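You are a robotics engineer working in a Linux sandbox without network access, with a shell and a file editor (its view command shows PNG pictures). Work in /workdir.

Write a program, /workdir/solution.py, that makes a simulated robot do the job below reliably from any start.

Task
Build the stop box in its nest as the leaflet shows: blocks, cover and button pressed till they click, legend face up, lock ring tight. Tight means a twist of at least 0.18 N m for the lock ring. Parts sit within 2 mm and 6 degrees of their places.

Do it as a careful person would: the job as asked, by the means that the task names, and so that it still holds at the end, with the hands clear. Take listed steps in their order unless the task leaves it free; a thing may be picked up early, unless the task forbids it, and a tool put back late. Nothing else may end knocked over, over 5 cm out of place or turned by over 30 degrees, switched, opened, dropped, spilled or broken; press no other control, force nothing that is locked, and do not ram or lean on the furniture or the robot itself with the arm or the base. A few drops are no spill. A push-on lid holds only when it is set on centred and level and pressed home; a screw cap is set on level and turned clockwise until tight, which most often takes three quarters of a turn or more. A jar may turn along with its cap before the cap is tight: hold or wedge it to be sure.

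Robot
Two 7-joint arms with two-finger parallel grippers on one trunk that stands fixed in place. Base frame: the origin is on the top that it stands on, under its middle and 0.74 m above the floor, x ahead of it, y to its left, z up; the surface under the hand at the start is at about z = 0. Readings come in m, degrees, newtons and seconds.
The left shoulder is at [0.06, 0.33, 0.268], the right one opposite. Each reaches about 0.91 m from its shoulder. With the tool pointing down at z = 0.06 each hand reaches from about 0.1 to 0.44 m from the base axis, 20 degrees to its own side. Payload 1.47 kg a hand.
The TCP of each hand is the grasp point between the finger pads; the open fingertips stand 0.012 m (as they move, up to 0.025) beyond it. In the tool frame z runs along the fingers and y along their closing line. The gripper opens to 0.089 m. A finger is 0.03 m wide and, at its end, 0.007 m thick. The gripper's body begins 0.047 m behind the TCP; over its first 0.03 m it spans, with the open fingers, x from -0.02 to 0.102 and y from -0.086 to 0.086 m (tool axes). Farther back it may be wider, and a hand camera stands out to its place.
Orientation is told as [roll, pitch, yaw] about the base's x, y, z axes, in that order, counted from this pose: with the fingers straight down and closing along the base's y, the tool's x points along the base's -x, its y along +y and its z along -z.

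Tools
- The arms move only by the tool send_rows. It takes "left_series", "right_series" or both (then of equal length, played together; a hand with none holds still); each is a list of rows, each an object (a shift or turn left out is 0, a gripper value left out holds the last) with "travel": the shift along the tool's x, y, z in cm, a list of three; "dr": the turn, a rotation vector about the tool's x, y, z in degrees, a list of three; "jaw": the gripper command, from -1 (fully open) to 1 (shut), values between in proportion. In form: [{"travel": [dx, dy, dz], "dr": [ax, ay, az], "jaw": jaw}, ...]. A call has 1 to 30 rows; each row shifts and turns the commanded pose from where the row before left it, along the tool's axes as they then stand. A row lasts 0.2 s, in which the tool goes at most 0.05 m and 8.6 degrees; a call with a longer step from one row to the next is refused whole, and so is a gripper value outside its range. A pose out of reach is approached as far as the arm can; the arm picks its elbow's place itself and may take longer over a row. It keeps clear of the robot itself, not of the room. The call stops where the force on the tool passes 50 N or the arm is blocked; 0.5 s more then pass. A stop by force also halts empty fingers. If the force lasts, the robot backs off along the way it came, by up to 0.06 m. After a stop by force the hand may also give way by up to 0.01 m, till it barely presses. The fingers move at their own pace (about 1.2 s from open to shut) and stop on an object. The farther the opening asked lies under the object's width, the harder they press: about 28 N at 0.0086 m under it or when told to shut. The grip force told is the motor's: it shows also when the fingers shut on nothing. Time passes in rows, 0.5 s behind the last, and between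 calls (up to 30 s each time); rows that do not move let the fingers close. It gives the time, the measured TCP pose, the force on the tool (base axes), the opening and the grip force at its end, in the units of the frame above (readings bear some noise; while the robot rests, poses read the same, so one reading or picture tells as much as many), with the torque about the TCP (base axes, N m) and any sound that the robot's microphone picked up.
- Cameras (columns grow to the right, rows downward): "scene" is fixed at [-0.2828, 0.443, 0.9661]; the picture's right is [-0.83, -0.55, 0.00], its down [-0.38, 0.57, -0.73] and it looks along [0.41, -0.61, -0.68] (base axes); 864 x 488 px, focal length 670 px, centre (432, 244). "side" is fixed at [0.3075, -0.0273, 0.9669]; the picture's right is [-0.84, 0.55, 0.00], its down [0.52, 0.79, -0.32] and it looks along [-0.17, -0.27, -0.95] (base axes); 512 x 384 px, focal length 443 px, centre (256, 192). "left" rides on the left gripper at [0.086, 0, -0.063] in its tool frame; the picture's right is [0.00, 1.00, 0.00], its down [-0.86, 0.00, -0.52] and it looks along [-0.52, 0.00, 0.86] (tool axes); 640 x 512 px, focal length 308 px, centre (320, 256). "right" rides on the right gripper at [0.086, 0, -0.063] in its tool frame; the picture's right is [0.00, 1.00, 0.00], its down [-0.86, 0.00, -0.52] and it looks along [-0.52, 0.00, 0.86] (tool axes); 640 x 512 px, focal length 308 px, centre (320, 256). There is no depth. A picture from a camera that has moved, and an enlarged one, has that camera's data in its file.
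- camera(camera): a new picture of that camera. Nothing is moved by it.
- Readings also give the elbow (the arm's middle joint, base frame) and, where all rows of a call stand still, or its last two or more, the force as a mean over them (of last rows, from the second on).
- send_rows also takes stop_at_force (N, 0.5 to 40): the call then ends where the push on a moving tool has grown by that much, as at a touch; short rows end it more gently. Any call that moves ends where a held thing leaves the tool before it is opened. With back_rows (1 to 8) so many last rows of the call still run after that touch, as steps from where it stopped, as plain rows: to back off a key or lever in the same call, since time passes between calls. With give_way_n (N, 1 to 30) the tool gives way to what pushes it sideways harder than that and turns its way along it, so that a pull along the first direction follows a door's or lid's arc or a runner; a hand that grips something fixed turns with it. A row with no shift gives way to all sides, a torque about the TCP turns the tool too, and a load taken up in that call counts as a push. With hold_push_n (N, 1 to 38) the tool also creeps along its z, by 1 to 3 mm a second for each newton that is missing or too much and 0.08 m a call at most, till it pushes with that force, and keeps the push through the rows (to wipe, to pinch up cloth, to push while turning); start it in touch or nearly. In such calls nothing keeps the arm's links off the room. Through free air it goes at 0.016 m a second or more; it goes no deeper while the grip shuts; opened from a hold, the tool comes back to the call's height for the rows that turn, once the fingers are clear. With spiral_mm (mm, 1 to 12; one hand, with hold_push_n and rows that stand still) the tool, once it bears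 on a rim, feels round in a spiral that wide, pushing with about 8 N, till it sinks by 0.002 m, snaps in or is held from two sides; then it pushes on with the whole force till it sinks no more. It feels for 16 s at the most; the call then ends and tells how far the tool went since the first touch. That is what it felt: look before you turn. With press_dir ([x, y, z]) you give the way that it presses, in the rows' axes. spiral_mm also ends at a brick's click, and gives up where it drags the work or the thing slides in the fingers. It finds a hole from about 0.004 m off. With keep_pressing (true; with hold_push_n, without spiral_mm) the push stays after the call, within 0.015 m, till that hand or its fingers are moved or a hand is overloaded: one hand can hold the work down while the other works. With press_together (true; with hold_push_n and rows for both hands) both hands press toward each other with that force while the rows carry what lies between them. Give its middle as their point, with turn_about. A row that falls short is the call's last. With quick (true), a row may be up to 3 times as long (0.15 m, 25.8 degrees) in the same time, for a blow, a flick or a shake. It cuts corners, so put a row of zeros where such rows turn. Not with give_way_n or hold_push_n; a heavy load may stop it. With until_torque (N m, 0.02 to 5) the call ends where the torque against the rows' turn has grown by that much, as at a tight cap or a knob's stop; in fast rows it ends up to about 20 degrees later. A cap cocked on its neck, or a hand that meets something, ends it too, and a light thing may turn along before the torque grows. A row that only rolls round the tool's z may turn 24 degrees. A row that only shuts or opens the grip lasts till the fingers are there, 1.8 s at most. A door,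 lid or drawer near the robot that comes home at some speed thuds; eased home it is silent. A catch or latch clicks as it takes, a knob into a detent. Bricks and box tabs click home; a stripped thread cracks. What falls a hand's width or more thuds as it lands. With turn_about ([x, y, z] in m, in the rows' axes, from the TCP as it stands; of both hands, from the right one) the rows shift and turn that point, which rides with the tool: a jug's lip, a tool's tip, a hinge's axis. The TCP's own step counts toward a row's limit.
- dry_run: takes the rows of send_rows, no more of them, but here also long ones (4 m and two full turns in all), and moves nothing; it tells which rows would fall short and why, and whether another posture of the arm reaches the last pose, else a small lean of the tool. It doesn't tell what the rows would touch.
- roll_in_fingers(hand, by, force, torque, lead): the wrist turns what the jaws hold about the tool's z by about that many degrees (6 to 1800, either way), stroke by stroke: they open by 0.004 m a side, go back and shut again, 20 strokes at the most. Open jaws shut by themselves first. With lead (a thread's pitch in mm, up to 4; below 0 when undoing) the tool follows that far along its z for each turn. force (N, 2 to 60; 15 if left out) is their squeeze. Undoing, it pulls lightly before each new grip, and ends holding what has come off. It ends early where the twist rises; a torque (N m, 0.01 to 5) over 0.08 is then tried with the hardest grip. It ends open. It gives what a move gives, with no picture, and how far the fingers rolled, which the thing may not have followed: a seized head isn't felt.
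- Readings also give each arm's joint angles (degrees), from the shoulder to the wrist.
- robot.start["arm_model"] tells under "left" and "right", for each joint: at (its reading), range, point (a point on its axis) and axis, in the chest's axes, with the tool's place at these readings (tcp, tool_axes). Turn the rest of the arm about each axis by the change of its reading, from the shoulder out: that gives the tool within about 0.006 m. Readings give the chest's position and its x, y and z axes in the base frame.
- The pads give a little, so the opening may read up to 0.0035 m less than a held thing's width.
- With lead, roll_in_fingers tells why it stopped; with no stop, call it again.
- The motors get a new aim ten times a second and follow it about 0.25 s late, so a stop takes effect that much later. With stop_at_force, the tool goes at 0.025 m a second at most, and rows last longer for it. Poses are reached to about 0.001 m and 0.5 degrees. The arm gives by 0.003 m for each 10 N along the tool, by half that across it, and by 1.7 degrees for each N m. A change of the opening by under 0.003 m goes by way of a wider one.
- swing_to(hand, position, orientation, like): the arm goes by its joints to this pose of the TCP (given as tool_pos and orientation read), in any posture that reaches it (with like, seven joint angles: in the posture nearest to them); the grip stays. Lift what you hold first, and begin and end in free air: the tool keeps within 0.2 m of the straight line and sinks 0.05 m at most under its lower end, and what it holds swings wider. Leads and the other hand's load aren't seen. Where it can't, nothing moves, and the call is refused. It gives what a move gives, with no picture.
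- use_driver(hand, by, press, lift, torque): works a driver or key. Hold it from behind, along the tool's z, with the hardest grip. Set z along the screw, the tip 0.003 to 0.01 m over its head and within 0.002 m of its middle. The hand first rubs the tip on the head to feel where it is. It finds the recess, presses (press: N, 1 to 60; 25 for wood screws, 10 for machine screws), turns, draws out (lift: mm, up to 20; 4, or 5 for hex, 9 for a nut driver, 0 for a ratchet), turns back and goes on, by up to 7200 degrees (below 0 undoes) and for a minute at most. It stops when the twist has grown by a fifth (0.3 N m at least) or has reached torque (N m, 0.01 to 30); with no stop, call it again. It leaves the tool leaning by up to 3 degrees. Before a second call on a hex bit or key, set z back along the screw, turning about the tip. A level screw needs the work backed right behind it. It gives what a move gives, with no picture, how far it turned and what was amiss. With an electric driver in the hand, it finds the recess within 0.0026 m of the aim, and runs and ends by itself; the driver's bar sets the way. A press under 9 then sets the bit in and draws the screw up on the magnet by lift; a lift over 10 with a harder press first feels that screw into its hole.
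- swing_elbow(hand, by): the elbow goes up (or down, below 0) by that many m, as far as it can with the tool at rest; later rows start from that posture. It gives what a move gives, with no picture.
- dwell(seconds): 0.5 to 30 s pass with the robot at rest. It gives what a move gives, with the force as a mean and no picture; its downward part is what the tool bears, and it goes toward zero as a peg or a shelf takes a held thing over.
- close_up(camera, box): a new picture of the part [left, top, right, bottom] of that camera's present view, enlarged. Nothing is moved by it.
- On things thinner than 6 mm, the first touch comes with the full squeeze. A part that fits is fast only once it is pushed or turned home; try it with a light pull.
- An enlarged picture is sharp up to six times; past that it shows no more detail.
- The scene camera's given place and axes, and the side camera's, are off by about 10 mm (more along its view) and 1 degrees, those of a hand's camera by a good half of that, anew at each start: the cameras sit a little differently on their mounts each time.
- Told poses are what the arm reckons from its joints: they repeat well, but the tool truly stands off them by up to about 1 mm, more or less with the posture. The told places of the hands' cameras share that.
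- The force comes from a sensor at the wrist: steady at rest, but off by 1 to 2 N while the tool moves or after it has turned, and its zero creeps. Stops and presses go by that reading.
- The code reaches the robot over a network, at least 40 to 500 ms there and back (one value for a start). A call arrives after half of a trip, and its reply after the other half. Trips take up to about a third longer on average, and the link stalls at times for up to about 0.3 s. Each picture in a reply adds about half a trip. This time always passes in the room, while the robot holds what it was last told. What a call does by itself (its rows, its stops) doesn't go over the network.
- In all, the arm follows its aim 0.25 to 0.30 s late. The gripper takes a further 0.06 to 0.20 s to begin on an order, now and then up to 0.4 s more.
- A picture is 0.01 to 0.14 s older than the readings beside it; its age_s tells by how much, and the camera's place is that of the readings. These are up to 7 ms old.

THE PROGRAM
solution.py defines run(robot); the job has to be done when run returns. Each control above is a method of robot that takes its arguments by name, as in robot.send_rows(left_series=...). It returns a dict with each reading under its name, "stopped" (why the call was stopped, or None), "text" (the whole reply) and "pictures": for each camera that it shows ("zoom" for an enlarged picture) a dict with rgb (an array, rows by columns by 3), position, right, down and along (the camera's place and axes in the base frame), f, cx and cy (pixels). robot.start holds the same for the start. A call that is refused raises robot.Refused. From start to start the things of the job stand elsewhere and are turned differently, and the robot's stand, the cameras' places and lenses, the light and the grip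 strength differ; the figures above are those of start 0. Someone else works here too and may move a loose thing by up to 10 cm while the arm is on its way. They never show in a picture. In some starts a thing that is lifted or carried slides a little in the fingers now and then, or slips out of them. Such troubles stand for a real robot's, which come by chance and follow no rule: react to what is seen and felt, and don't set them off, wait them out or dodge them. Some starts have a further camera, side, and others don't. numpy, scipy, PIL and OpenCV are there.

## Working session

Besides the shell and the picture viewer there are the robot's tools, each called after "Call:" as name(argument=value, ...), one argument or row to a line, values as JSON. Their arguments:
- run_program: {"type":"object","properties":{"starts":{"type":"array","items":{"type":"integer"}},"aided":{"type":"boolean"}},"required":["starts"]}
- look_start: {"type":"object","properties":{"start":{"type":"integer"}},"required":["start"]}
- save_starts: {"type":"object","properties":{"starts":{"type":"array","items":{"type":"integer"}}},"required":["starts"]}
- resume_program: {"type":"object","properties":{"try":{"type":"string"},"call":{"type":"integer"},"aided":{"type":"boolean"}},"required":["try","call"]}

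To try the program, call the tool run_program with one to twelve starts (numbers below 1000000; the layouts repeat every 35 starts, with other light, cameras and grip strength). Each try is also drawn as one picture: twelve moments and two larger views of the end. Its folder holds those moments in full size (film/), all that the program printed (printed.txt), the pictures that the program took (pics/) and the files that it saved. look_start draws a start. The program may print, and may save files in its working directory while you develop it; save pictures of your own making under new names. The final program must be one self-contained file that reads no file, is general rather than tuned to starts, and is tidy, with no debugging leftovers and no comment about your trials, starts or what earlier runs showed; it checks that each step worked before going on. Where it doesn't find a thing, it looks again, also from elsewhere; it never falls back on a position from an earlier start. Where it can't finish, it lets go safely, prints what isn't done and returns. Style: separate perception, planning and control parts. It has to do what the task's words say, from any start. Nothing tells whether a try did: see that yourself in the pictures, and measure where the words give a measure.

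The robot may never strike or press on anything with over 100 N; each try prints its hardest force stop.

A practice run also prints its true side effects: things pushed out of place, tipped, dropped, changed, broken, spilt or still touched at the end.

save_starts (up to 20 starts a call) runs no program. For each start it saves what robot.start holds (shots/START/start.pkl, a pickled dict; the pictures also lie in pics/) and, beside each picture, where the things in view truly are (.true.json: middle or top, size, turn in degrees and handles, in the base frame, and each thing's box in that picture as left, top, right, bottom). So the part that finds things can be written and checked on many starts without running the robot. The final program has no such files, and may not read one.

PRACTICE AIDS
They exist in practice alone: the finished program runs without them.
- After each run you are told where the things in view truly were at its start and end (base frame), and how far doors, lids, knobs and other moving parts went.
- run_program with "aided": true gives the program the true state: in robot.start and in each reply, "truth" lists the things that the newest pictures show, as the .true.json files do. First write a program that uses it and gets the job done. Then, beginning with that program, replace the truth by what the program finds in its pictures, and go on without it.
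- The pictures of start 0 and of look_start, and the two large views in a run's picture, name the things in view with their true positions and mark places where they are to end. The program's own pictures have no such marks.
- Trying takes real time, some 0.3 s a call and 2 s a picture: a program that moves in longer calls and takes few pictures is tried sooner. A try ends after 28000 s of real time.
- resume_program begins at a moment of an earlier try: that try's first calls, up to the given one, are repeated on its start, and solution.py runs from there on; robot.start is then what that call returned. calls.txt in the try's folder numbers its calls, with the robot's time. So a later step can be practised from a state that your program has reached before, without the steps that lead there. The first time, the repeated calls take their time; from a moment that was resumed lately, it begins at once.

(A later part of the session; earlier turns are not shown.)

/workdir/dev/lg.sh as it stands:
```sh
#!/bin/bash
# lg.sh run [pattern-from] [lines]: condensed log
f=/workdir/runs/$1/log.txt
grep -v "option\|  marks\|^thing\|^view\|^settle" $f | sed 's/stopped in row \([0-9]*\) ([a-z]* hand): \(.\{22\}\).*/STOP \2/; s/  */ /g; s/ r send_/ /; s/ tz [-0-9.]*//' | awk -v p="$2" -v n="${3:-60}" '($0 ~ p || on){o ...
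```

Call:
run_program(
  starts=[81,97,73,86,66,67,69,71,72,75,80,88],
  aided=true,
)

```text
start 81: the program ran to its end; ended at 264 s after 284 calls; force stops 0; side effects: none; picture: runs/038_start81/film.png
truly, at the start (base frame, m): cable gland middle [0.278, -0.118, 0.01], turned -114.0 degrees; legend plate middle [0.358, -0.06, 0.018], turned -90.0 degrees; stop box cover middle [0.359, -0.233, 0.031], turned -4.0 degrees; lock ring middle [0.435, -0.208, 0.005], turned 72.0 degrees; mushroom button middle [0.442, -0.31, 0.014], turned 18.0 degrees; red contact block middle [0.236, -0.253, 0.022], turned 140.0 degrees; green contact block middle [0.193, -0.485, 0.022], turned -104.0 degrees; red contact block middle [0.164, -0.34, 0.022], turned 5.0 degrees; worn brake disc middle [0.283, 0.09, 0.008], turned -80.0 degrees; joint cover middle [0.323, 0.225, 0.083], turned -90.0 degrees; leaflet middle [0.61, -0.322, 0.133], turned -92.0 degrees; safety goggles middle [0.518, -0.88, 0.257], turned -80.0 degrees; stop box base middle [0.333, -0.365, 0.021], turned -90.0 degrees; leaflet middle [0.622, 0.295, 0.133], turned -90.0 degrees
truly, at the end (base frame, m): cable gland middle [0.278, -0.118, 0.01], turned -114.0 degrees; legend plate middle [0.358, -0.06, 0.018], turned -90.0 degrees; stop box cover middle [0.359, -0.233, 0.031], turned -4.0 degrees; lock ring middle [0.435, -0.208, 0.005], turned 72.0 degrees; mushroom button middle [0.442, -0.31, 0.014], turned 18.0 degrees; red contact block middle [0.333, -0.349, 0.032], turned 90.0 degrees; green contact block middle [0.333, -0.365, 0.032], turned -90.0 degrees; red contact block middle [0.164, -0.34, 0.022], turned 5.0 degrees; stop box base middle [0.333, -0.365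, 0.021], turned -90.0 degrees; leaflet middle [0.61, -0.322, 0.133], turned -92.0 degrees
Stopped: the red block is out of reach. Not done: red block, gland, cover, legend, ring, button.

start 97: the program ran to its end; ended at 618 s after 538 calls; force stops 0; side effects: none; picture: runs/038_start97/film.png
truly, at the start (base frame, m): cable gland middle [0.352, -0.132, 0.01], turned 5.0 degrees; legend plate middle [0.258, 0.14, 0.018], turned -90.0 degrees; stop box cover middle [0.084, -0.166, 0.031], turned -146.0 degrees; lock ring middle [0.342, -0.207, 0.005], turned -93.0 degrees; mushroom button middle [0.28, -0.065, 0.014], turned -7.0 degrees; red contact block middle [0.342, -0.063, 0.022], turned 30.0 degrees; green contact block middle [0.103, 0.005, 0.022], turned 18.0 degrees; red contact block middle [-0.019, 0.169, 0.022], turned -12.0 degrees; safety goggles middle [0.418, -0.68, 0.257], turned -80.0 degrees; leaflet middle [0.523, -0.019, 0.133], turned -93.0 degrees; stop box base middle [0.233, -0.165, 0.021], turned -90.0 degrees; top tool cabinet drawer middle [0.316, -0.83, 0.123], slid to 0.0 (shut 0.0, open 0.375)
truly, at the end (base frame, m): cable gland middle [0.233, -0.21, 0.025], turned -91.0 degrees; legend plate middle [0.233, -0.165, 0.064], turned -91.0 degrees; stop box cover middle [0.233, -0.165, 0.06], turned 179.0 degrees; lock ring middle [0.233, -0.165, 0.07], turned -25.0 degrees; mushroom button middle [0.233, -0.165, 0.093], turned -22.0 degrees; red contact block middle [0.233, -0.149, 0.032], turned 89.0 degrees; green contact block middle [0.233, -0.165, 0.032], turned -91.0 degrees; red contact block middle [0.233, -0.181, 0.032], turned 89.0 degrees; stop box base middle [0.233, -0.165, 0.021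], turned -91.0 degrees; joint cover middle [0.223, 0.425, 0.083], turned -90.0 degrees; leaflet middle [0.523, -0.019, 0.133], turned -93.0 degrees; leaflet middle [0.522, 0.495, 0.133], turned -90.0 degrees
truly, parts that move: top tool cabinet drawer slides from 0 (shut) to 375 (open) mm: 0 at the start, 0 to 0 on the way, 0 at the end
Trying again: the red block slipped out of the fingers.

start 73: the program ran to its end; ended at 566 s after 447 calls; force stops 0; side effects: none; picture: runs/038_start73/film.png
truly, at the start (base frame, m): cable gland middle [0.406, 0.225, 0.01], turned -121.0 degrees; legend plate middle [0.308, 0.19, 0.018], turned -90.0 degrees; stop box cover middle [0.288, -0.302, 0.031], turned -66.0 degrees; lock ring middle [0.315, -0.003, 0.005], turned -58.0 degrees; mushroom button middle [0.154, -0.127, 0.014], turned 129.0 degrees; red contact block middle [0.416, -0.138, 0.022], turned -142.0 degrees; green contact block middle [0.19, 0.045, 0.022], turned 174.0 degrees; red contact block middle [0.252, 0.154, 0.022], turned -20.0 degrees; safety goggles middle [0.468, -0.63, 0.257], turned -80.0 degrees; leaflet middle [0.559, -0.116, 0.133], turned -91.0 degrees; stop box base middle [0.283, -0.115, 0.021], turned -90.0 degrees
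truly, at the end (base frame, m): cable gland middle [0.283, -0.16, 0.025], turned -91.0 degrees; legend plate middle [0.283, -0.115, 0.064], turned -90.0 degrees; stop box cover middle [0.283, -0.115, 0.06], turned -91.0 degrees; lock ring middle [0.283, -0.115, 0.07], turned -66.0 degrees; mushroom button middle [0.283, -0.115, 0.093], turned 113.0 degrees; red contact block middle [0.283, -0.099, 0.032], turned -91.0 degrees; green contact block middle [0.283, -0.115, 0.032], turned 90.0 degrees; red contact block middle [0.283, -0.131, 0.032], turned 90.0 degrees; stop box base middle [0.283, -0.115, 0.021], turned -91.0 degrees; joint cover middle [0.273, 0.475, 0.083], turned -90.0 degrees; leaflet middle [0.559, -0.116, 0.133], turned -91.0 degrees; leaflet middle [0.572, 0.545, 0.133], turned -90.0 degrees; worn brake disc middle [0.233, 0.34, 0.008], turned -80.0 degrees
truly, parts that move: top tool cabinet drawer slides from 0 (shut) to 375 (open) mm: 0 at the start, 0 to 0 on the way, 0 at the end
Trying again: the legend is not seen on its seat.

start 86: the program ran to its end; ended at 635 s after 552 calls; force stops 0; side effects: none; picture: runs/038_start86/film.png
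truly, at the start (base frame, m): cable gland middle [0.383, -0.066, 0.01], turned -30.0 degrees; legend plate middle [0.308, 0.19, 0.018], turned -90.0 degrees; stop box cover middle [0.252, -0.291, 0.031], turned 65.0 degrees; lock ring middle [0.341, -0.206, 0.005], turned 45.0 degrees; mushroom button middle [0.062, -0.2, 0.014], turned 73.0 degrees; red contact block middle [0.385, 0.186, 0.022], turned -125.0 degrees; green contact block middle [0.376, -0.12, 0.022], turned -111.0 degrees; red contact block middle [0.235, -0.006, 0.022], turned 37.0 degrees; safety goggles middle [0.468, -0.63, 0.257], turned -80.0 degrees; leaflet middle [0.563, -0.093, 0.133], turned -93.0 degrees; top tool cabinet drawer middle [0.366, -0.78, 0.123], slid to 0.0 (shut 0.0, open 0.375); stop box base middle [0.283, -0.115, 0.021], turned -90.0 degrees; second tool cabinet drawer middle [0.366, -0.78, 0.015], slid to 0.0 (shut 0.0, open 0.375)
truly, at the end (base frame, m): cable gland middle [0.283, -0.16, 0.025], turned -91.0 degrees; legend plate middle [0.283, -0.115, 0.064], turned -91.0 degrees; stop box cover middle [0.283, -0.115, 0.06], turned 89.0 degrees; lock ring middle [0.283, -0.115, 0.07], turned 7.0 degrees; mushroom button middle [0.283, -0.115, 0.093], turned 56.0 degrees; red contact block middle [0.283, -0.099, 0.032], turned 89.0 degrees; green contact block middle [0.283, -0.115, 0.032], turned 89.0 degrees; red contact block middle [0.283, -0.131, 0.032], turned -91.0 degrees; stop box base middle [0.283, -0.115, 0.021], turned -91.0 degrees; leaflet middle [0.563, -0.093, 0.133], turned -93.0 degrees; leaflet middle [0.572, 0.545, 0.133], turned -90.0 degrees; worn brake disc middle [0.233, 0.34, 0.008], turned -80.0 degrees
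truly, parts that move: top tool cabinet drawer slides from 0 (shut) to 375 (open) mm: 0 at the start, 0 to 0 on the way, 0 at the end; second tool cabinet drawer slides from 0 (shut) to 375 (open) mm: 0 at the start, 0 to 0 on the way, 0 at the end
Trying again: the red block slipped out of the fingers.
Trying again: the ring slipped out of the fingers.

start 66: the program ran to its end; ended at 377 s after 308 calls; force stops 0; side effects: none; picture: runs/038_start66/film.png
truly, at the start (base frame, m): cable gland middle [0.175, -0.001, 0.01], turned 119.0 degrees; legend plate middle [0.258, 0.14, 0.018], turned -90.0 degrees; stop box cover middle [0.096, -0.211, 0.031], turned -41.0 degrees; lock ring middle [0.198, -0.063, 0.005], turned 64.0 degrees; mushroom button middle [0.187, -0.354, 0.014], turned 144.0 degrees; red contact block middle [0.248, 0.213, 0.022], turned 0.0 degrees; green contact block middle [0.054, 0.136, 0.022], turned 77.0 degrees; red contact block middle [0.275, -0.089, 0.022], turned -30.0 degrees; leaflet middle [0.489, -0.091, 0.133], turned -98.0 degrees; safety goggles middle [0.418, -0.68, 0.257], turned -80.0 degrees; top tool cabinet drawer middle [0.316, -0.83, 0.123], slid to 0.0 (shut 0.0, open 0.375); stop box base middle [0.233, -0.165, 0.021], turned -90.0 degrees; second tool cabinet drawer middle [0.316, -0.83, 0.015], slid to 0.0 (shut 0.0, open 0.375)
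truly, at the end (base frame, m): cable gland middle [0.234, -0.209, 0.025], turned -90.0 degrees; legend plate middle [0.258, 0.14, 0.018], turned -90.0 degrees; stop box cover middle [0.233, -0.165, 0.06], turned -90.0 degrees; lock ring middle [0.198, -0.063, 0.005], turned 64.0 degrees; mushroom button middle [0.187, -0.354, 0.014], turned 144.0 degrees; red contact block middle [0.233, -0.149, 0.032], turned -90.0 degrees; green contact block middle [0.233, -0.165, 0.032], turned 90.0 degrees; red contact block middle [0.234, -0.181, 0.032], turned 91.0 degrees; stop box base middle [0.233, -0.165, 0.021], turned -90.0 degrees; joint cover middle [0.223, 0.425, 0.083], turned -90.0 degrees; leaflet middle [0.489, -0.091, 0.133], turned -98.0 degrees; leaflet middle [0.522, 0.495, 0.133], turned -90.0 degrees
truly, parts that move: top tool cabinet drawer slides from 0 (shut) to 375 (open) mm: 0 at the start, 0 to 0 on the way, 0 at the end; second tool cabinet drawer slides from 0 (shut) to 375 (open) mm: 0 at the start, 0 to 0 on the way, 0 at the end
Stopped: a part does not click home. Not done: cover, legend, ring, button.

start 67: the program ran to its end; ended at 614 s after 542 calls; force stops 0; side effects: none; picture: runs/038_start67/film.png
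truly, at the start (base frame, m): cable gland middle [0.196, -0.306, 0.01], turned -58.0 degrees; legend plate middle [0.358, -0.06, 0.018], turned -90.0 degrees; stop box cover middle [0.233, -0.51, 0.031], turned 2.0 degrees; lock ring middle [0.266, -0.153, 0.005], turned 84.0 degrees; mushroom button middle [0.342, -0.254, 0.014], turned -108.0 degrees; red contact block middle [0.264, -0.055, 0.022], turned -65.0 degrees; green contact block middle [0.351, -0.12, 0.022], turned 45.0 degrees; red contact block middle [0.437, -0.392, 0.022], turned 29.0 degrees; stop box base middle [0.333, -0.365, 0.021], turned -90.0 degrees; leaflet middle [0.568, -0.201, 0.133], turned -90.0 degrees; worn brake disc middle [0.283, 0.09, 0.008], turned -80.0 degrees; joint cover middle [0.323, 0.225, 0.083], turned -90.0 degrees
truly, at the end (base frame, m): cable gland middle [0.333, -0.409, 0.025], turned -90.0 degrees; legend plate middle [0.333, -0.365, 0.064], turned -91.0 degrees; stop box cover middle [0.333, -0.365, 0.06], turned 90.0 degrees; lock ring middle [0.333, -0.365, 0.07], turned 35.0 degrees; mushroom button middle [0.333, -0.365, 0.093], turned -108.0 degrees; red contact block middle [0.333, -0.349, 0.032], turned 90.0 degrees; green contact block middle [0.333, -0.365, 0.032], turned -90.0 degrees; red contact block middle [0.333, -0.381, 0.032], turned 90.0 degrees; stop box base middle [0.333, -0.365, 0.021], turned -90.0 degrees; leaflet middle [0.568, -0.201, 0.133], turned -90.0 degrees; joint cover middle [0.323, 0.225, 0.083], turned -90.0 degrees
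Trying again: the red block slipped out of the fingers.
Trying again: the ring slipped out of the fingers.

start 69: the program ran to its end; ended at 554 s after 461 calls; force stops 0; side effects: none; picture: runs/038_start69/film.png
truly, at the start (base frame, m): cable gland middle [0.181, -0.147, 0.01], turned -2.0 degrees; legend plate middle [0.358, -0.06, 0.018], turned -90.0 degrees; stop box cover middle [0.359, -0.221, 0.031], turned -141.0 degrees; lock ring middle [0.234, -0.507, 0.005], turned 79.0 degrees; mushroom button middle [0.412, -0.398, 0.014], turned -34.0 degrees; red contact block middle [0.268, -0.093, 0.022], turned -119.0 degrees; green contact block middle [0.183, -0.335, 0.022], turned 94.0 degrees; red contact block middle [0.471, -0.183, 0.022], turned -162.0 degrees; stop box base middle [0.333, -0.365, 0.021], turned -90.0 degrees; joint cover middle [0.323, 0.225, 0.083], turned -90.0 degrees; leaflet middle [0.616, -0.273, 0.133], turned -94.0 degrees; worn brake disc middle [0.283, 0.09, 0.008], turned -80.0 degrees; leaflet middle [0.622, 0.295, 0.133], turned -90.0 degrees
truly, at the end (base frame, m): cable gland middle [0.333, -0.409, 0.025], turned -90.0 degrees; legend plate middle [0.333, -0.365, 0.064], turned -90.0 degrees; stop box cover middle [0.333, -0.365, 0.06], turned -180.0 degrees; lock ring middle [0.333, -0.365, 0.07], turned 118.0 degrees; mushroom button middle [0.332, -0.365, 0.093], turned -5.0 degrees; red contact block middle [0.333, -0.381, 0.032], turned 90.0 degrees; green contact block middle [0.333, -0.365, 0.032], turned -90.0 degrees; red contact block middle [0.333, -0.349, 0.032], turned 90.0 degrees; stop box base middle [0.333, -0.365, 0.021], turned -90.0 degrees; leaflet middle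 [0.616, -0.273, 0.133], turned -94.0 degrees; joint cover middle [0.323, 0.225, 0.083], turned -90.0 degrees

start 71: the program ran to its end; ended at 642 s after 559 calls; force stops 0; side effects: none; picture: runs/038_start71/film.png
truly, at the start (base frame, m): cable gland middle [0.394, -0.199, 0.01], turned 141.0 degrees; legend plate middle [0.358, -0.06, 0.018], turned -90.0 degrees; stop box cover middle [0.512, -0.597, 0.031], turned 149.0 degrees; lock ring middle [0.379, -0.465, 0.005], turned 45.0 degrees; mushroom button middle [0.315, -0.474, 0.014], turned -68.0 degrees; red contact block middle [0.16, 0.024, 0.022], turned 80.0 degrees; green contact block middle [0.203, -0.336, 0.022], turned -154.0 degrees; red contact block middle [0.288, -0.219, 0.022], turned 52.0 degrees; leaflet middle [0.562, -0.284, 0.133], turned -80.0 degrees; stop box base middle [0.333, -0.365, 0.021], turned -90.0 degrees; safety goggles middle [0.518, -0.88, 0.257], turned -80.0 degrees; worn brake disc middle [0.283, 0.09, 0.008], turned -80.0 degrees; joint cover middle [0.323, 0.225, 0.083], turned -90.0 degrees
truly, at the end (base frame, m): cable gland middle [0.333, -0.41, 0.025], turned -91.0 degrees; legend plate middle [0.333, -0.365, 0.064], turned -90.0 degrees; stop box cover middle [0.333, -0.365, 0.06], turned 89.0 degrees; lock ring middle [0.333, -0.365, 0.07], turned 172.0 degrees; mushroom button middle [0.333, -0.365, 0.093], turned 7.0 degrees; green contact block middle [0.333, -0.365, 0.032], turned 89.0 degrees; red contact block middle [0.333, -0.349, 0.032], turned -91.0 degrees; stop box base middle [0.333, -0.365, 0.021], turned -91.0 degrees; leaflet middle [0.562, -0.284, 0.133], turned -80.0 degrees; joint cover middle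 [0.323, 0.225, 0.083], turned -90.0 degrees
Trying again: the fingers did not get hold of the gland.

start 72: the program ran to its end; ended at 473 s after 421 calls; force stops 0; side effects: none; picture: runs/038_start72/film.png
truly, at the start (base frame, m): cable gland middle [0.334, -0.232, 0.01], turned 176.0 degrees; legend plate middle [0.358, -0.06, 0.018], turned -90.0 degrees; stop box cover middle [0.197, -0.491, 0.031], turned 127.0 degrees; lock ring middle [0.301, -0.574, 0.005], turned -81.0 degrees; mushroom button middle [0.489, -0.424, 0.014], turned -3.0 degrees; red contact block middle [0.473, -0.076, 0.022], turned 5.0 degrees; green contact block middle [0.322, -0.166, 0.022], turned 168.0 degrees; red contact block middle [0.461, -0.244, 0.022], turned -67.0 degrees; stop box base middle [0.333, -0.365, 0.021], turned -90.0 degrees; joint cover middle [0.323, 0.225, 0.083], turned -90.0 degrees; safety goggles middle [0.518, -0.88, 0.257], turned -80.0 degrees; leaflet middle [0.629, -0.338, 0.133], turned -88.0 degrees; leaflet middle [0.622, 0.295, 0.133], turned -90.0 degrees
truly, at the end (base frame, m): cable gland middle [0.333, -0.41, 0.025], turned -91.0 degrees; legend plate middle [0.333, -0.365, 0.064], turned -91.0 degrees; stop box cover middle [0.333, -0.365, 0.06], turned 179.0 degrees; lock ring middle [0.333, -0.365, 0.07], turned -165.0 degrees; mushroom button middle [0.333, -0.365, 0.093], turned -94.0 degrees; red contact block middle [0.333, -0.349, 0.032], turned -90.0 degrees; green contact block middle [0.333, -0.365, 0.032], turned 89.0 degrees; red contact block middle [0.333, -0.381, 0.032], turned 90.0 degrees; stop box base middle [0.333, -0.365, 0.021], turned -91.0 degrees; leaflet middle [0.629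, -0.338, 0.133], turned -88.0 degrees; joint cover middle [0.323, 0.225, 0.083], turned -90.0 degrees

start 75: the program ran to its end; ended at 689 s after 461 calls; force stops 0; side effects: none; picture: runs/038_start75/film.png
truly, at the start (base frame, m): cable gland middle [0.149, -0.158, 0.01], turned 84.0 degrees; legend plate middle [0.258, -0.06, 0.018], turned -90.0 degrees; stop box cover middle [0.287, -0.208, 0.031], turned 162.0 degrees; lock ring middle [0.362, -0.427, 0.005], turned -18.0 degrees; mushroom button middle [0.194, -0.246, 0.014], turned 24.0 degrees; red contact block middle [0.261, -0.485, 0.022], turned 172.0 degrees; green contact block middle [0.23, 0.016, 0.022], turned -24.0 degrees; red contact block middle [0.324, -0.117, 0.022], turned 179.0 degrees; leaflet middle [0.529, -0.33, 0.133], turned -91.0 degrees; safety goggles middle [0.418, -0.88, 0.257], turned -80.0 degrees; stop box base middle [0.233, -0.365, 0.021], turned -90.0 degrees; worn brake disc middle [0.183, 0.09, 0.008], turned -80.0 degrees; joint cover middle [0.223, 0.225, 0.083], turned -90.0 degrees
truly, at the end (base frame, m): cable gland middle [0.233, -0.41, 0.025], turned -91.0 degrees; legend plate middle [0.233, -0.365, 0.064], turned -91.0 degrees; stop box cover middle [0.233, -0.365, 0.06], turned 89.0 degrees; lock ring middle [0.233, -0.365, 0.07], turned 110.0 degrees; mushroom button middle [0.233, -0.365, 0.093], turned -23.0 degrees; red contact block middle [0.233, -0.349, 0.032], turned 89.0 degrees; green contact block middle [0.233, -0.365, 0.032], turned 89.0 degrees; red contact block middle [0.233, -0.381, 0.032], turned 90.0 degrees; stop box base middle [0.233, -0.365, 0.021], turned -91.0 degrees; leaflet middle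 [0.529, -0.33, 0.133], turned -91.0 degrees; joint cover middle [0.223, 0.225, 0.083], turned -90.0 degrees; leaflet middle [0.522, 0.295, 0.133], turned -90.0 degrees

start 80: the program ran to its end; ended at 558 s after 503 calls; force stops 0; side effects: none; picture: runs/038_start80/film.png
truly, at the start (base frame, m): cable gland middle [0.395, -0.113, 0.01], turned -129.0 degrees; legend plate middle [0.308, 0.19, 0.018], turned -90.0 degrees; stop box cover middle [0.289, -0.247, 0.031], turned -128.0 degrees; lock ring middle [0.297, -0.001, 0.005], turned 176.0 degrees; mushroom button middle [0.137, -0.207, 0.014], turned 74.0 degrees; red contact block middle [0.137, -0.096, 0.022], turned -23.0 degrees; green contact block middle [0.416, -0.178, 0.022], turned 110.0 degrees; red contact block middle [0.179, 0.087, 0.022], turned 163.0 degrees; safety goggles middle [0.468, -0.63, 0.257], turned -80.0 degrees; leaflet middle [0.577, -0.056, 0.133], turned -91.0 degrees; stop box base middle [0.283, -0.115, 0.021], turned -90.0 degrees; top tool cabinet drawer middle [0.366, -0.78, 0.123], slid to 0.0 (shut 0.0, open 0.375)
truly, at the end (base frame, m): cable gland middle [0.283, -0.16, 0.025], turned -90.0 degrees; legend plate middle [0.283, -0.115, 0.064], turned -91.0 degrees; stop box cover middle [0.283, -0.115, 0.06], turned 180.0 degrees; lock ring middle [0.283, -0.115, 0.07], turned 153.0 degrees; mushroom button middle [0.283, -0.115, 0.093], turned 90.0 degrees; red contact block middle [0.283, -0.131, 0.032], turned -90.0 degrees; green contact block middle [0.283, -0.115, 0.032], turned -90.0 degrees; red contact block middle [0.283, -0.099, 0.032], turned 90.0 degrees; stop box base middle [0.283, -0.115, 0.021], turned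 -90.0 degrees; joint cover middle [0.273, 0.475, 0.083], turned -90.0 degrees; leaflet middle [0.577, -0.056, 0.133], turned -91.0 degrees; leaflet middle [0.572, 0.545, 0.133], turned -90.0 degrees; worn brake disc middle [0.233, 0.34, 0.008], turned -80.0 degrees
truly, parts that move: top tool cabinet drawer slides from 0 (shut) to 375 (open) mm: 0 at the start, 0 to 0 on the way, 0 at the end
Trying again: the fingers did not get hold of the button.

start 88: the program ran to its end; ended at 986 s after 709 calls; force stops 0; side effects: none; picture: runs/038_start88/film.png
truly, at the start (base frame, m): cable gland middle [0.205, -0.295, 0.01], turned 9.0 degrees; legend plate middle [0.358, -0.06, 0.018], turned -90.0 degrees; stop box cover middle [0.335, -0.228, 0.031], turned -144.0 degrees; lock ring middle [0.206, -0.371, 0.005], turned 134.0 degrees; mushroom button middle [0.463, -0.231, 0.014], turned 23.0 degrees; red contact block middle [0.477, -0.145, 0.022], turned -29.0 degrees; green contact block middle [0.516, 0.023, 0.022], turned 73.0 degrees; red contact block middle [0.197, -0.24, 0.022], turned 22.0 degrees; stop box base middle [0.333, -0.365, 0.021], turned -90.0 degrees; leaflet middle [0.623, -0.289, 0.133], turned -90.0 degrees; joint cover middle [0.323, 0.225, 0.083], turned -90.0 degrees; worn brake disc middle [0.283, 0.09, 0.008], turned -80.0 degrees; leaflet middle [0.622, 0.295, 0.133], turned -90.0 degrees
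truly, at the end (base frame, m): cable gland middle [0.333, -0.41, 0.025], turned -91.0 degrees; legend plate middle [0.333, -0.365, 0.064], turned -91.0 degrees; stop box cover middle [0.333, -0.365, 0.06], turned 179.0 degrees; lock ring middle [0.333, -0.365, 0.07], turned 172.0 degrees; mushroom button middle [0.333, -0.365, 0.093], turned -157.0 degrees; red contact block middle [0.333, -0.349, 0.032], turned -91.0 degrees; green contact block middle [0.333, -0.365, 0.032], turned 89.0 degrees; red contact block middle [0.333, -0.381, 0.032], turned -91.0 degrees; stop box base middle [0.333, -0.365, 0.021], turned -91.0 degrees; leaflet middle [0.623, -0.289, 0.133], turned -90.0 degrees; joint cover middle [0.323, 0.225, 0.083], turned -90.0 degrees
Trying again: the red block slipped out of the fingers.
Trying again: the red block slipped out of the fingers.
Trying again: the red block slipped out of the fingers.
```

```bash
cd /workdir; grep -n "GRASP\|NO R\|refused\|fall short\|^STEP" runs/038_start81/log.txt | cut -c1-200 | tail -40
```

```text
38:STEP red block
39:GRASP red block right [ 235.52 -252.5     0.    138.  ] lean 0 tool [ 248.23 -238.38   29.88   48.  ] tilt 0 12 28 False cost 2
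62:GRASP red block right [208.49 -31.94   0.   149.9 ] lean 0 tool [214.55 -35.45  54.36 -30.1 ] tilt 0 34 49 True cost -15
96:STEP green block
97:GRASP green block right [ 193.96 -483.89    0.     75.  ] lean 0 tool [ 192.15 -490.65   54.36 -105.  ] tilt 0 34 49 True cost -15
139:STEP red block
140:GRASP red block right [ 162.74 -339.66    0.      9.  ] lean 0 tool [ 168.7  -338.72   43.63    9.  ] tilt 31 34 50 False cost 24
147:GRASP red block left [ 162.74 -339.66    0.      9.  ] lean 0 tool [ 171.75 -338.23   29.12 -171.  ] tilt 45 34 50 False cost 34
150:NO ROUTE [ 171.75 -338.23  150.   -171.  ] [ 171.75 -338.23   84.12 -171.  ]
152:GRASP red block left [ 162.74 -339.66    0.      9.  ] lean 0 tool [ 181.85 -336.63   41.97    9.  ] tilt 15 34 50 False cost 35
158:GRASP red block left [ 162.74 -339.66    0.      9.  ] lean 0 tool [ 187.12 -335.8    34.78 -171.  ] tilt 45 34 50 False cost 44
165:GRASP red block left [ 162.74 -339.66    0.      9.  ] lean 0 tool [ 181.85 -336.63   41.97    9.  ] tilt 15 34 50 False cost 35
172:GRASP red block left [ 162.74 -339.66    0.      9.  ] lean 0 tool [ 187.12 -335.8    34.78 -171.  ] tilt 45 34 50 False cost 44
179:GRASP red block left [ 162.74 -339.66    0.      9.  ] lean 0 tool [ 181.85 -336.63   41.97    9.  ] tilt 15 34 50 False cost 35
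186:GRASP red block left [ 162.74 -339.66    0.      9.  ] lean 0 tool [ 187.12 -335.8    34.78 -171.  ] tilt 45 34 50 False cost 44
```

```bash
cd /workdir; grep -n "heard\|^STEP\|^insert\|^press\|ENG\|HEAVY" runs/038_start66/log.txt | sed 's/ tz.*J \[[^]]*\]//; s/stopped in row.*//' | cut -c1-150; dev/lg.sh 038_start66 "^STEP cover" 50
```

```text
37:STEP red block
66:insert [0 0] short by 6.7
72:insert [-0.75 -0.  ] short by 6.8
77:    94.5 r send_ 6 [ 232.9 -156.6   64.6  -89.9] F [1.  1.9 0.1] heard: snap 
78:insert [0.75 0.  ] short by 0.4
84:STEP green block
135:    168.1 r send_ 26 [ 233.6 -173.3   64.6  -89.7] F [0.1 0.5 0.6] heard: snap 
136:insert [0 0] short by 0.4
142:STEP red block
171:    209.8 r send_ 23 [ 233.5 -189.1   69.6  -89.7] F [-0.4  0.4 -1.1] heard: snap 
172:insert [0 0] short by 0.3
178:STEP gland
216:    257.0 r send_ 16 [ 233.4 -191.5   74.1   90.5] F [0.2 0.2 0.1] heard: pop 
217:insert [0 0] short by 15.7
227:press 5 at 0.7
232:STEP cover
282:    337.2 r send_ 24 [ 233.5 -165.1   62.1    0.2] F [-0.2  0.4 -1.5] heard: snap 
283:insert [0 0] short by 0.6
296:press 2 at 0.7
298:press 3 at 0.7
300:press 3 at 0.7
302:press 4 at 0.7
304:press 4 at 0.7
306:press 6 at 0.7
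308:press 8 at 0.7
313:press 4 at 0.7
315:press 8 at 2.3
317:press 12 at 0.5
319:press 16 at 0.5
321:press 22 at 0.6
STEP cover
GRASP cover right [ 97.07 -211.92 -0. 48. ] lean 0 tool [ 111.74 -195.64 28.36 48. ] tilt 15 68 84 False cost 7
 277.1  2 [ 233.6 -206.3 149.8 90. ] F [ 0.1 0.1 -0.2] gap 0.0 22.7 J [-53 -5 170 -51]
 279.2  1 [ 233.2 -206.6 149.7 90. ] F [-0.1 0.1 0. ] gap 83.6 0.1 J [-53 -5 170 -51]
 281.4 r swing 0 [ 111.7 -195.1 150.8 47.8] F [ 0.1 -0.1 0.3] gap 83.6 0.1 J [-56 -3 170 16]
 282.9  3 [ 111.1 -195.8 83.8 48. ] F [0.1 0. 0.2] gap 83.6 0.1 J [-47 -3 178 15]
fit cover [-0.34 -0.14 -0. -0. -0. 1.09] 0.85
truth cover err [-0.27 -0.06 2.1 ] yaw 0.1 tilt 0 lean 0.0 [0.0, 0.061]
 285.8 r dwell 0 [ 111.2 -195.6 83.9 48. ] F [0.1 0.1 0.3] gap 83.6 0.2 J [-47 -3 178 15]
 286.7  1 [ 110.2 -194.1 84. 49. ] F [0.2 0.3 0.2] gap 83.6 0.0 J [-47 -3 178 14]
 289.8  12 [ 110.1 -194.2 28.6 49. ] F [ 0. -0.1 0.2] gap 83.6 0.0 J [-30 -3 181 13]
 291.3  1 [ 110. -194.4 28.7 49. ] F [ 0. -0.4 0.6] gap 67.9 24.1 J [-30 -3 181 13]
 292.6  3 [ 110.1 -194.4 33.9 49. ] F [-0.2 0. -0.6] gap 67.9 24.2 J [-32 -3 181 13]
 294.1  4 [ 110.1 -194.4 83.9 49. ] F [ 0. 0.1 -0.8] gap 67.9 24.3 J [-47 -2 178 14]
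 295.7  3 [ 109.8 -194.2 150.7 48.9] F [ 0. -0.5 -1. ] gap 67.9 24.5 J [-56 -2 170 15]
 297.8 r swing 0 [299.3 19.1 149.8 59.8] F [-0.2 0. -0.6] gap 67.9 24.1 J [ 8 -2 119 -3]
 299.5  4 [299.4 18.7 68.4 60. ] F [ 0. -0.1 -0.6] gap 67.9 24.2 J [ 16 -2 123 -4]
 302.0  8 [299.1 18.7 31.5 60. ] F [ 0. 0.1 -0.6] gap 67.9 24.6 J [ 20 -1 124 -4]
 303.4  8 [299.1 18.9 28.8 59.9] F [-0.4 -0.5 0.5] gap 67.9 24.7 J [ 21 -1 124 -3] STOP the force on the tool 
 304.7  1 [299.1 18.9 28.7 59.9] F [-0.2 0. -0.1] gap 84.3 0.0 J [ 21 -1 124 -3]
PUT ASIDE [288.05 -0.05 0.1 59.87] lean 0 True
 306.2  4 [299.2 19.2 84.1 60. ] F [ 0.2 0. -0.1] gap 84.3 0.1 J [ 14 -1 123 -3]
GRASP cover right [288.05 -0.05 0. 59.87] lean 0 tool [288.05 -0.05 31.89 59.87] tilt 0 68 83 True cost -16
 308.1  3 [298.6 19.3 149.7 59.9] F [ 0.1 -0.1 -0.2] gap 84.3 0.1 J [ 8 0 119 -3]
 309.4 r swing 0 [288.1 0.2 150.3 60.1] F [ 0.1 0.3 -0.4] gap 84.3 0.0 J [ -7 0 138 -5]
 310.9  3 [288.3 -0.3 87. 60.1] F [ 0. 0.2 -0.3] gap 84.3 0.0 J [ 1 0 142 -5]
fit cover [-0.43 -0.06 0. 0. 0. 0.11] 1.0
truth cover err [ 0.62 -0.11 2.1 ] yaw -0.0 tilt 0 lean 0.0 [0.0, 0.061]
 313.6 r dwell 0 [288. -0.4 87. 60.1] F [ 0.1 -0.1 -0.1] gap 84.3 0.0 J [ 1 0 142 -5]
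 315.0  1 [288.9 0.7 86.7 60.1] F [-0.2 0. 0. ] gap 83.3 0.0 J [ 1 0 142 -5]
 318.1  12 [288.4 0.1 32.5 60.1] F [ 0. 0. -0.1] gap 83.3 0.0 J [ 9 1 143 -5]
 319.6  1 [288.3 0.1 32.8 60.1] F [-0.4 0. 0.7] gap 67.9 24.3 J [ 9 1 143 -4]
 320.7  2 [288.9 0.3 36.9 60.1] F [ 0. -0.1 -0.6] gap 67.9 24.9 J [ 9 1 143 -5]
 322.2  4 [288.7 0.4 87.6 60.1] F [ 0.4 0.2 -0.4] gap 67.9 24.6 J [ 1 1 142 -5]
 323.7  3 [288.3 -0.3 150.1 60.1] F [-0.1 -0.2 -0.6] gap 67.9 25.0 J [ -7 2 138 -5]
 325.6 r swing 0 [ 233.5 -164.6 149.8 0.3] F [ 0. -0.2 -0.5] gap 67.9 24.7 J [-44 0 166 43]
 326.9  2 [ 233.4 -165. 121.8 0.3] F [ 0.1 -0.1 -0.3] gap 67.9 24.8 J [-41 0 170 43]
 328.4  4 [ 234.3 -164.4 107.1 0.3] F [-0.1 -0.2 -0.4] gap 67.9 24.9 J [-38 0 171 43]
fit cover [-0.25 0.1 -0.33 0.11 0.54 -0.07] 1.0
box [ 0.36 0.59 -0. ] yaw 0.1 [0.94 0. 0.79 0.72 0.75]
truth cover err [-0.09 -0.52 2.73] yaw 0.3 tilt 0 lean 0.4 [0.074, 0.136]
AIMERR cover part [-0.1 0.52 -2.73] box [1.01 0.32] rel [ 1.11 -0.2 ]
 330.6 r dwell 0 [ 234.3 -164.4 107.2 0.3] F [-0.1 -0.2 -0.6] gap 67.9 25.3 J [-38 0 171 43]
 331.5  1 [ 233.1 -165. 106.7 0.3] F [ 0.1 0. -0.6] gap 67.9 24.9 J [-38 0 171 43]
 337.2  24 [ 233.5 -165.1 62.1 0.2] F [-0.2 0.4 -1.5] gap 67.9 24.9 J [-27 0 174 43] heard: snap STOP the force on the tool 
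insert [0 0] short by 0.6
 338.5  1 [ 233.7 -165. 62.7 0.2] F [ 0. 0.1 -0.1] gap 84.3 0.0 J [-28 0 174 43]
 340.0  4 [ 233.7 -165.2 112.7 0.2] F [ 0.1 -0.1 -0.2] gap 84.3 0.1 J [-39 0 170 43]
truth cover err [0.59 0.29 2.1 ] yaw 0.1 tilt 0 lean 0.0 [0.029, 0.09]
fit cover [-0.76 -0.63 -0.04 0. 0. 0.09] 1.0
```

```bash
cd /workdir; sed -n 139,172p runs/038_start81/log.txt | grep -v "^view" | cut -c1-200; dev/lg.sh 038_start66 "^STEP gland" 50; grep -c "pop" runs/03[4-8]*/log.txt | grep -v ":0"
```

```text
STEP red block
GRASP red block right [ 162.74 -339.66    0.      9.  ] lean 0 tool [ 168.7  -338.72   43.63    9.  ] tilt 31 34 50 False cost 24
    167.3 r send_ 2 [ 333.5 -372.2  150.5  -90.4] F [0.3 0.3 0.2] tz 0.01 gap 44.1 0.1 J [-34   2 161  81]
    168.5 r send_ 1 [ 333.6 -372.2  150.5  -90.4] F [0.2 0.2 0.1] tz 0.01 gap 49.9 0.0 J [-34   2 161  81]
    171.1 r swing 0 [ 168.4 -339.   149.9    9. ] F [-0.1  0.  -0.2] tz 0.01 gap 49.9 0.1 J [-43   0 165  -5]
    173.0 r send_ 5 [ 168.6 -339.   260.4    8.9] F [ 0.   0.  -0.5] tz 0.0 gap 49.9 0.1 J [-48   0 150  -6]
    173.9 r swing 0 [ 168.9 -339.1  260.4    8.9] F [-0.2  0.5 -0.1] tz 0.05 gap 49.9 0.0 J [-48   0 149  -6]
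    179.1 r swing 0 [ 289.6 -523.8  380.6  -39.9] F [ 0.1  0.  -0.5] tz 0.01 gap 49.9 0.1 J [-33  -1 122   0]
GRASP red block left [ 162.74 -339.66    0.      9.  ] lean 0 tool [ 171.75 -338.23   29.12 -171.  ] tilt 45 34 50 False cost 34
    183.6 l send_ 1 [290.4 523.1 379.8  40. ] F [-0.5 -0.3 -0.2] tz 0.02 gap 49.9 0.1 J [-33  -1 122   1]
    187.3 l swing 0 [ 171.1 -337.8  149.8 -170.7] F [1.  0.1 0.1] tz 0.0 gap 49.9 0.0 J [  59    0   49 -112]
NO ROUTE [ 171.75 -338.23  150.   -171.  ] [ 171.75 -338.23   84.12 -171.  ]
    192.4 l swing 0 [289.7 523.5 380.1  40. ] F [-0.5 -0.1 -0.6] tz 0.02 gap 49.9 0.0 J [-33  -1 122   1]
GRASP red block left [ 162.74 -339.66    0.      9.  ] lean 0 tool [ 181.85 -336.63   41.97    9.  ] tilt 15 34 50 False cost 35
    201.0 l swing 0 [ 181.2 -336.5  150.     8.9] F [-0.8 -0.6 -0.1] tz 0.0 gap 49.9 0.1 J [50  2 57 80]
    202.7 l send_ 3 [ 182.1 -336.6   97.3    8.9] F [-0.8 -0.2 -0.5] tz 0.02 gap 49.9 0.2 J [52  2 62 78]
truth red block err [-1.26  0.34  0.  ] yaw 4.0 tilt 0 lean 0.0 [0.0, 0.044]
GRASP red block left [ 162.74 -339.66    0.      9.  ] lean 0 tool [ 187.12 -335.8    34.78 -171.  ] tilt 45 34 50 False cost 44
    208.6 l send_ 3 [ 181.7 -336.4  150.     9. ] F [-0.6 -0.1 -0.9] tz 0.02 gap 49.9 0.0 J [49  2 58 80]
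    213.2 l swing 0 [ 187.7 -335.7  150.1 -171.2] F [ 0.9 -0.4  0. ] tz -0.04 gap 49.9 0.0 J [  61    1   45 -112]
    214.7 l send_ 3 [ 187.  -336.3   90.8 -171.2] F [ 0.8 -0.1  0.2] tz -0.01 gap 49.9 0.0 J [  64    2   48 -116]
truth red block err [-1.26  0.34  0.  ] yaw 4.0 tilt 0 lean 0.0 [0.0, 0.044]
GRASP red block left [ 162.74 -339.66    0.      9.  ] lean 0 tool [ 181.85 -336.63   41.97    9.  ] tilt 15 34 50 False cost 35
    219.3 l send_ 3 [ 187.2 -335.4  150.4 -171.1] F [ 0.7 -0.1 -0.7] tz -0.02 gap 49.9 0.0 J [  60   -2   46 -113]
    223.9 l swing 0 [ 182.2 -336.6  149.7    8.9] F [-0.7 -0.4 -0.3] tz 0.01 gap 49.9 0.0 J [49  0 58 79]
    225.7 l send_ 3 [ 181.3 -336.7   98.1    8.9] F [-0.5 -0.4  0. ] tz 0.02 gap 49.9 0.0 J [52  0 62 78]
truth red block err [-1.26  0.34  0.  ] yaw 4.0 tilt 0 lean 0.0 [0.0, 0.044]
GRASP red block left [ 162.74 -339.66    0.      9.  ] lean 0 tool [ 187.12 -335.8    34.78 -171.  ] tilt 45 34 50 False cost 44
STEP gland
GRASP gland right [ 181.61 5.75 0. -105. ] lean 0 tool [179.41 -2.46 34.3 75. ] tilt 0 26.2 41.2 True cost -15
 214.5  2 [ 233.4 -189. 150.8 -89.8] F [ 0. 0. -0.2] gap 44.1 0.0 J [-50 0 169 128]
 216.0  1 [ 233.4 -189. 150.7 -89.7] F [-0.1 -0.1 -0.2] gap 40.9 0.1 J [-50 0 169 128]
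 219.5 r swing 0 [179.7 -1.6 150.4 75.1] F [ 0. -0.2 -0.2] gap 40.9 0.0 J [-17 0 148 -6]
 221.0  3 [178.9 -2.9 89.2 75. ] F [-0.2 -0.1 -0.1] gap 40.9 0.1 J [ -9 1 152 -5]
fit gland [ 0.13 -0.34 -0. 0. -0. 1.39] 0.95
truth gland err [0.57 0.58 0.35] yaw 0.4 tilt 0 lean 0.0 [0.0, 0.021]
GRASP gland right [181.58 -11.1 -0. 119.39] lean 0 tool [177.41 -3.69 34.3 -60.61] tilt 0 26.2 41.2 True cost -14
 223.9  3 [179.2 -2.2 150.6 75. ] F [ 0. -0.1 -0.5] gap 41.3 0.1 J [-17 1 148 -5]
 227.5 r swing 0 [177.6 -3.6 149.7 -60.7] F [ 0.1 -0.1 0. ] gap 41.3 0.1 J [-18 0 149 131]
 228.9  3 [176.8 -3.6 89.3 -60.7] F [0. 0.1 0. ] gap 40.9 0.2 J [ -9 1 153 131]
fit gland [ 0.03 0.61 -0. -0. -0. -0.06] 0.84
truth gland err [0.6 0.19 0.35] yaw 0.3 tilt 0 lean 0.0 [0.0, 0.021]
 232.0 r dwell 0 [176.9 -3.5 89.7 -60.7] F [-0.3 0. 0.1] gap 40.9 0.1 J [ -9 1 153 131]
 232.9  1 [177.7 -4.4 89.7 -60.7] F [-0.2 -0.3 0.1] gap 40.9 0.0 J [ -9 1 153 131]
 236.0  12 [177.5 -4. 35. -60.7] F [0.2 0.1 0.1] gap 40.9 0.0 J [ 1 2 154 131]
 237.5  1 [177.4 -4. 35. -60.7] F [0.1 0. 0. ] gap 25.9 26.1 J [ 1 2 154 131]
 238.7  2 [177.4 -4.7 39.2 -60.7] F [ 0. 0. -0.5] gap 25.9 25.7 J [ 0 2 154 131]
 240.2  4 [177.8 -4.2 89.5 -60.7] F [-0.1 -0.1 -0.2] gap 25.9 25.0 J [ -9 2 153 130]
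 241.9  3 [177.6 -3.6 150.8 -60.7] F [ 0. 0.2 -0.3] gap 25.9 24.9 J [-18 0 148 131]
 246.3 r swing 0 [ 233.9 -205.6 150.3 90. ] F [ 0. 0.1 -0.3] gap 25.9 25.0 J [-53 -6 170 -50]
 247.6  2 [ 233.9 -205.6 116.6 89.9] F [ 0.1 -0.1 -0.3] gap 25.9 25.2 J [-49 -6 174 -50]
 249.1  3 [ 233.6 -205.5 101.3 89.9] F [ 0.1 0. -0.1] gap 25.9 25.3 J [-46 -6 176 -50]
fit gland [-0.01 0.27 -0.24 -0.05 0.02 0. ] 0.21
fit gland [-0.01 0.23 2.74 -0.1 0.02 0.11] 0.32
fit gland [-1.46 0.31 12.61 -0.35 26.56 0.37] 0.73
box [-0.18 -0.07 0. ] yaw -0.0 [0.71 0. 0.98 1. 1. ]
truth gland err [-0. -0.2 0.13] yaw -0.4 tilt 26 lean 26.5 [0.046, 0.08]
AIMERR gland part [-0.2 -0. -0.13] box [0.12 0.5 ] rel [0.32 0.5 ]
 251.4 r dwell 0 [ 233.5 -205.5 101.4 89.9] F [-0.1 0.1 -0.4] gap 25.9 25.0 J [-46 -6 176 -50]
 253.0  4 [ 233.1 -190.9 101.9 90.5] F [ 0. 0.2 -0.5] gap 25.9 24.6 J [-20 12 159 -30]
 257.0  16 [ 233.4 -191.5 74.1 90.5] F [0.2 0.2 0.1] gap 25.9 25.9 J [-15 12 160 -28] heard: pop STOP the force on the tool 
insert [0 0] short by 15.7
 258.1  1 [ 233.4 -191.5 74.1 90.5] F [-0.1 0. 0.3] gap 33.9 0.0 J [-15 12 160 -28]
 259.6  4 [ 233.4 -191.5 124.7 90.5] F [-0.1 -0.2 0.3] gap 33.9 0.0 J [-24 12 157 -32]
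 260.9  2 [ 233.7 -191.2 150.4 90.5] F [ 0. -0.1 -0.4] gap 33.9 0.0 J [-27 11 155 -34]
 262.4  1 [ 233.8 -191.1 150.3 90.5] F [ 0. -0.1 -0.1] gap 0.0 22.5 J [-27 11 155 -34]
 263.9 r swing 0 [ 233.8 -206.5 150.1 90. ] F [-0.3 0.1 0. ] gap 0.0 21.8 J [-53 -6 170 -51]
 265.3  3 [ 233.7 -206.7 100.2 90. ] F [-0.1 -0.1 0. ] gap 0.0 22.4 J [-46 -6 176 -51]
 266.2  1 [ 233.6 -206.8 100.3 90. ] F [-0.4 0. 0.2] gap 0.0 22.4 J [-46 -6 176 -51]
 267.6  3 [ 233.6 -206.6 79.5 90. ] F [-0.1 0.1 0.1] gap 0.0 22.4 J [-41 -6 178 -50]
 272.9  30 [ 234.3 -205.5 60.1 90. ] F [ 0. -0.3 0.5] gap 0.0 21.7 J [-35 -7 179 -50] STOP the force on the tool 
press 5 at 0.7
 274.2  3 [ 233.5 -206.3 103.9 90. ] F [ 0.2 0.3 -0.4] gap 0.0 22.3 J [-47 -6 176 -51]
truth gland err [-0.32 0.54 -0.15] yaw 0.1 tilt 2 lean 0.0 [0.014, 0.036]
fit gland [-0.01 -0.19 -0.03 -0. 0. 0.1 ] 0.74
STEP cover
GRASP cover right [ 97.07 -211.92 -0. 48. ] lean 0 tool [ 111.74 -195.64 28.36 48. ] tilt 15 68 84 False cost 7
 277.1  2 [ 233.6 -206.3 149.8 90. ] F [ 0.1 0.1 -0.2] gap 0.0 22.7 J [-53 -5 170 -51]
runs/038_start66/log.txt:1
```

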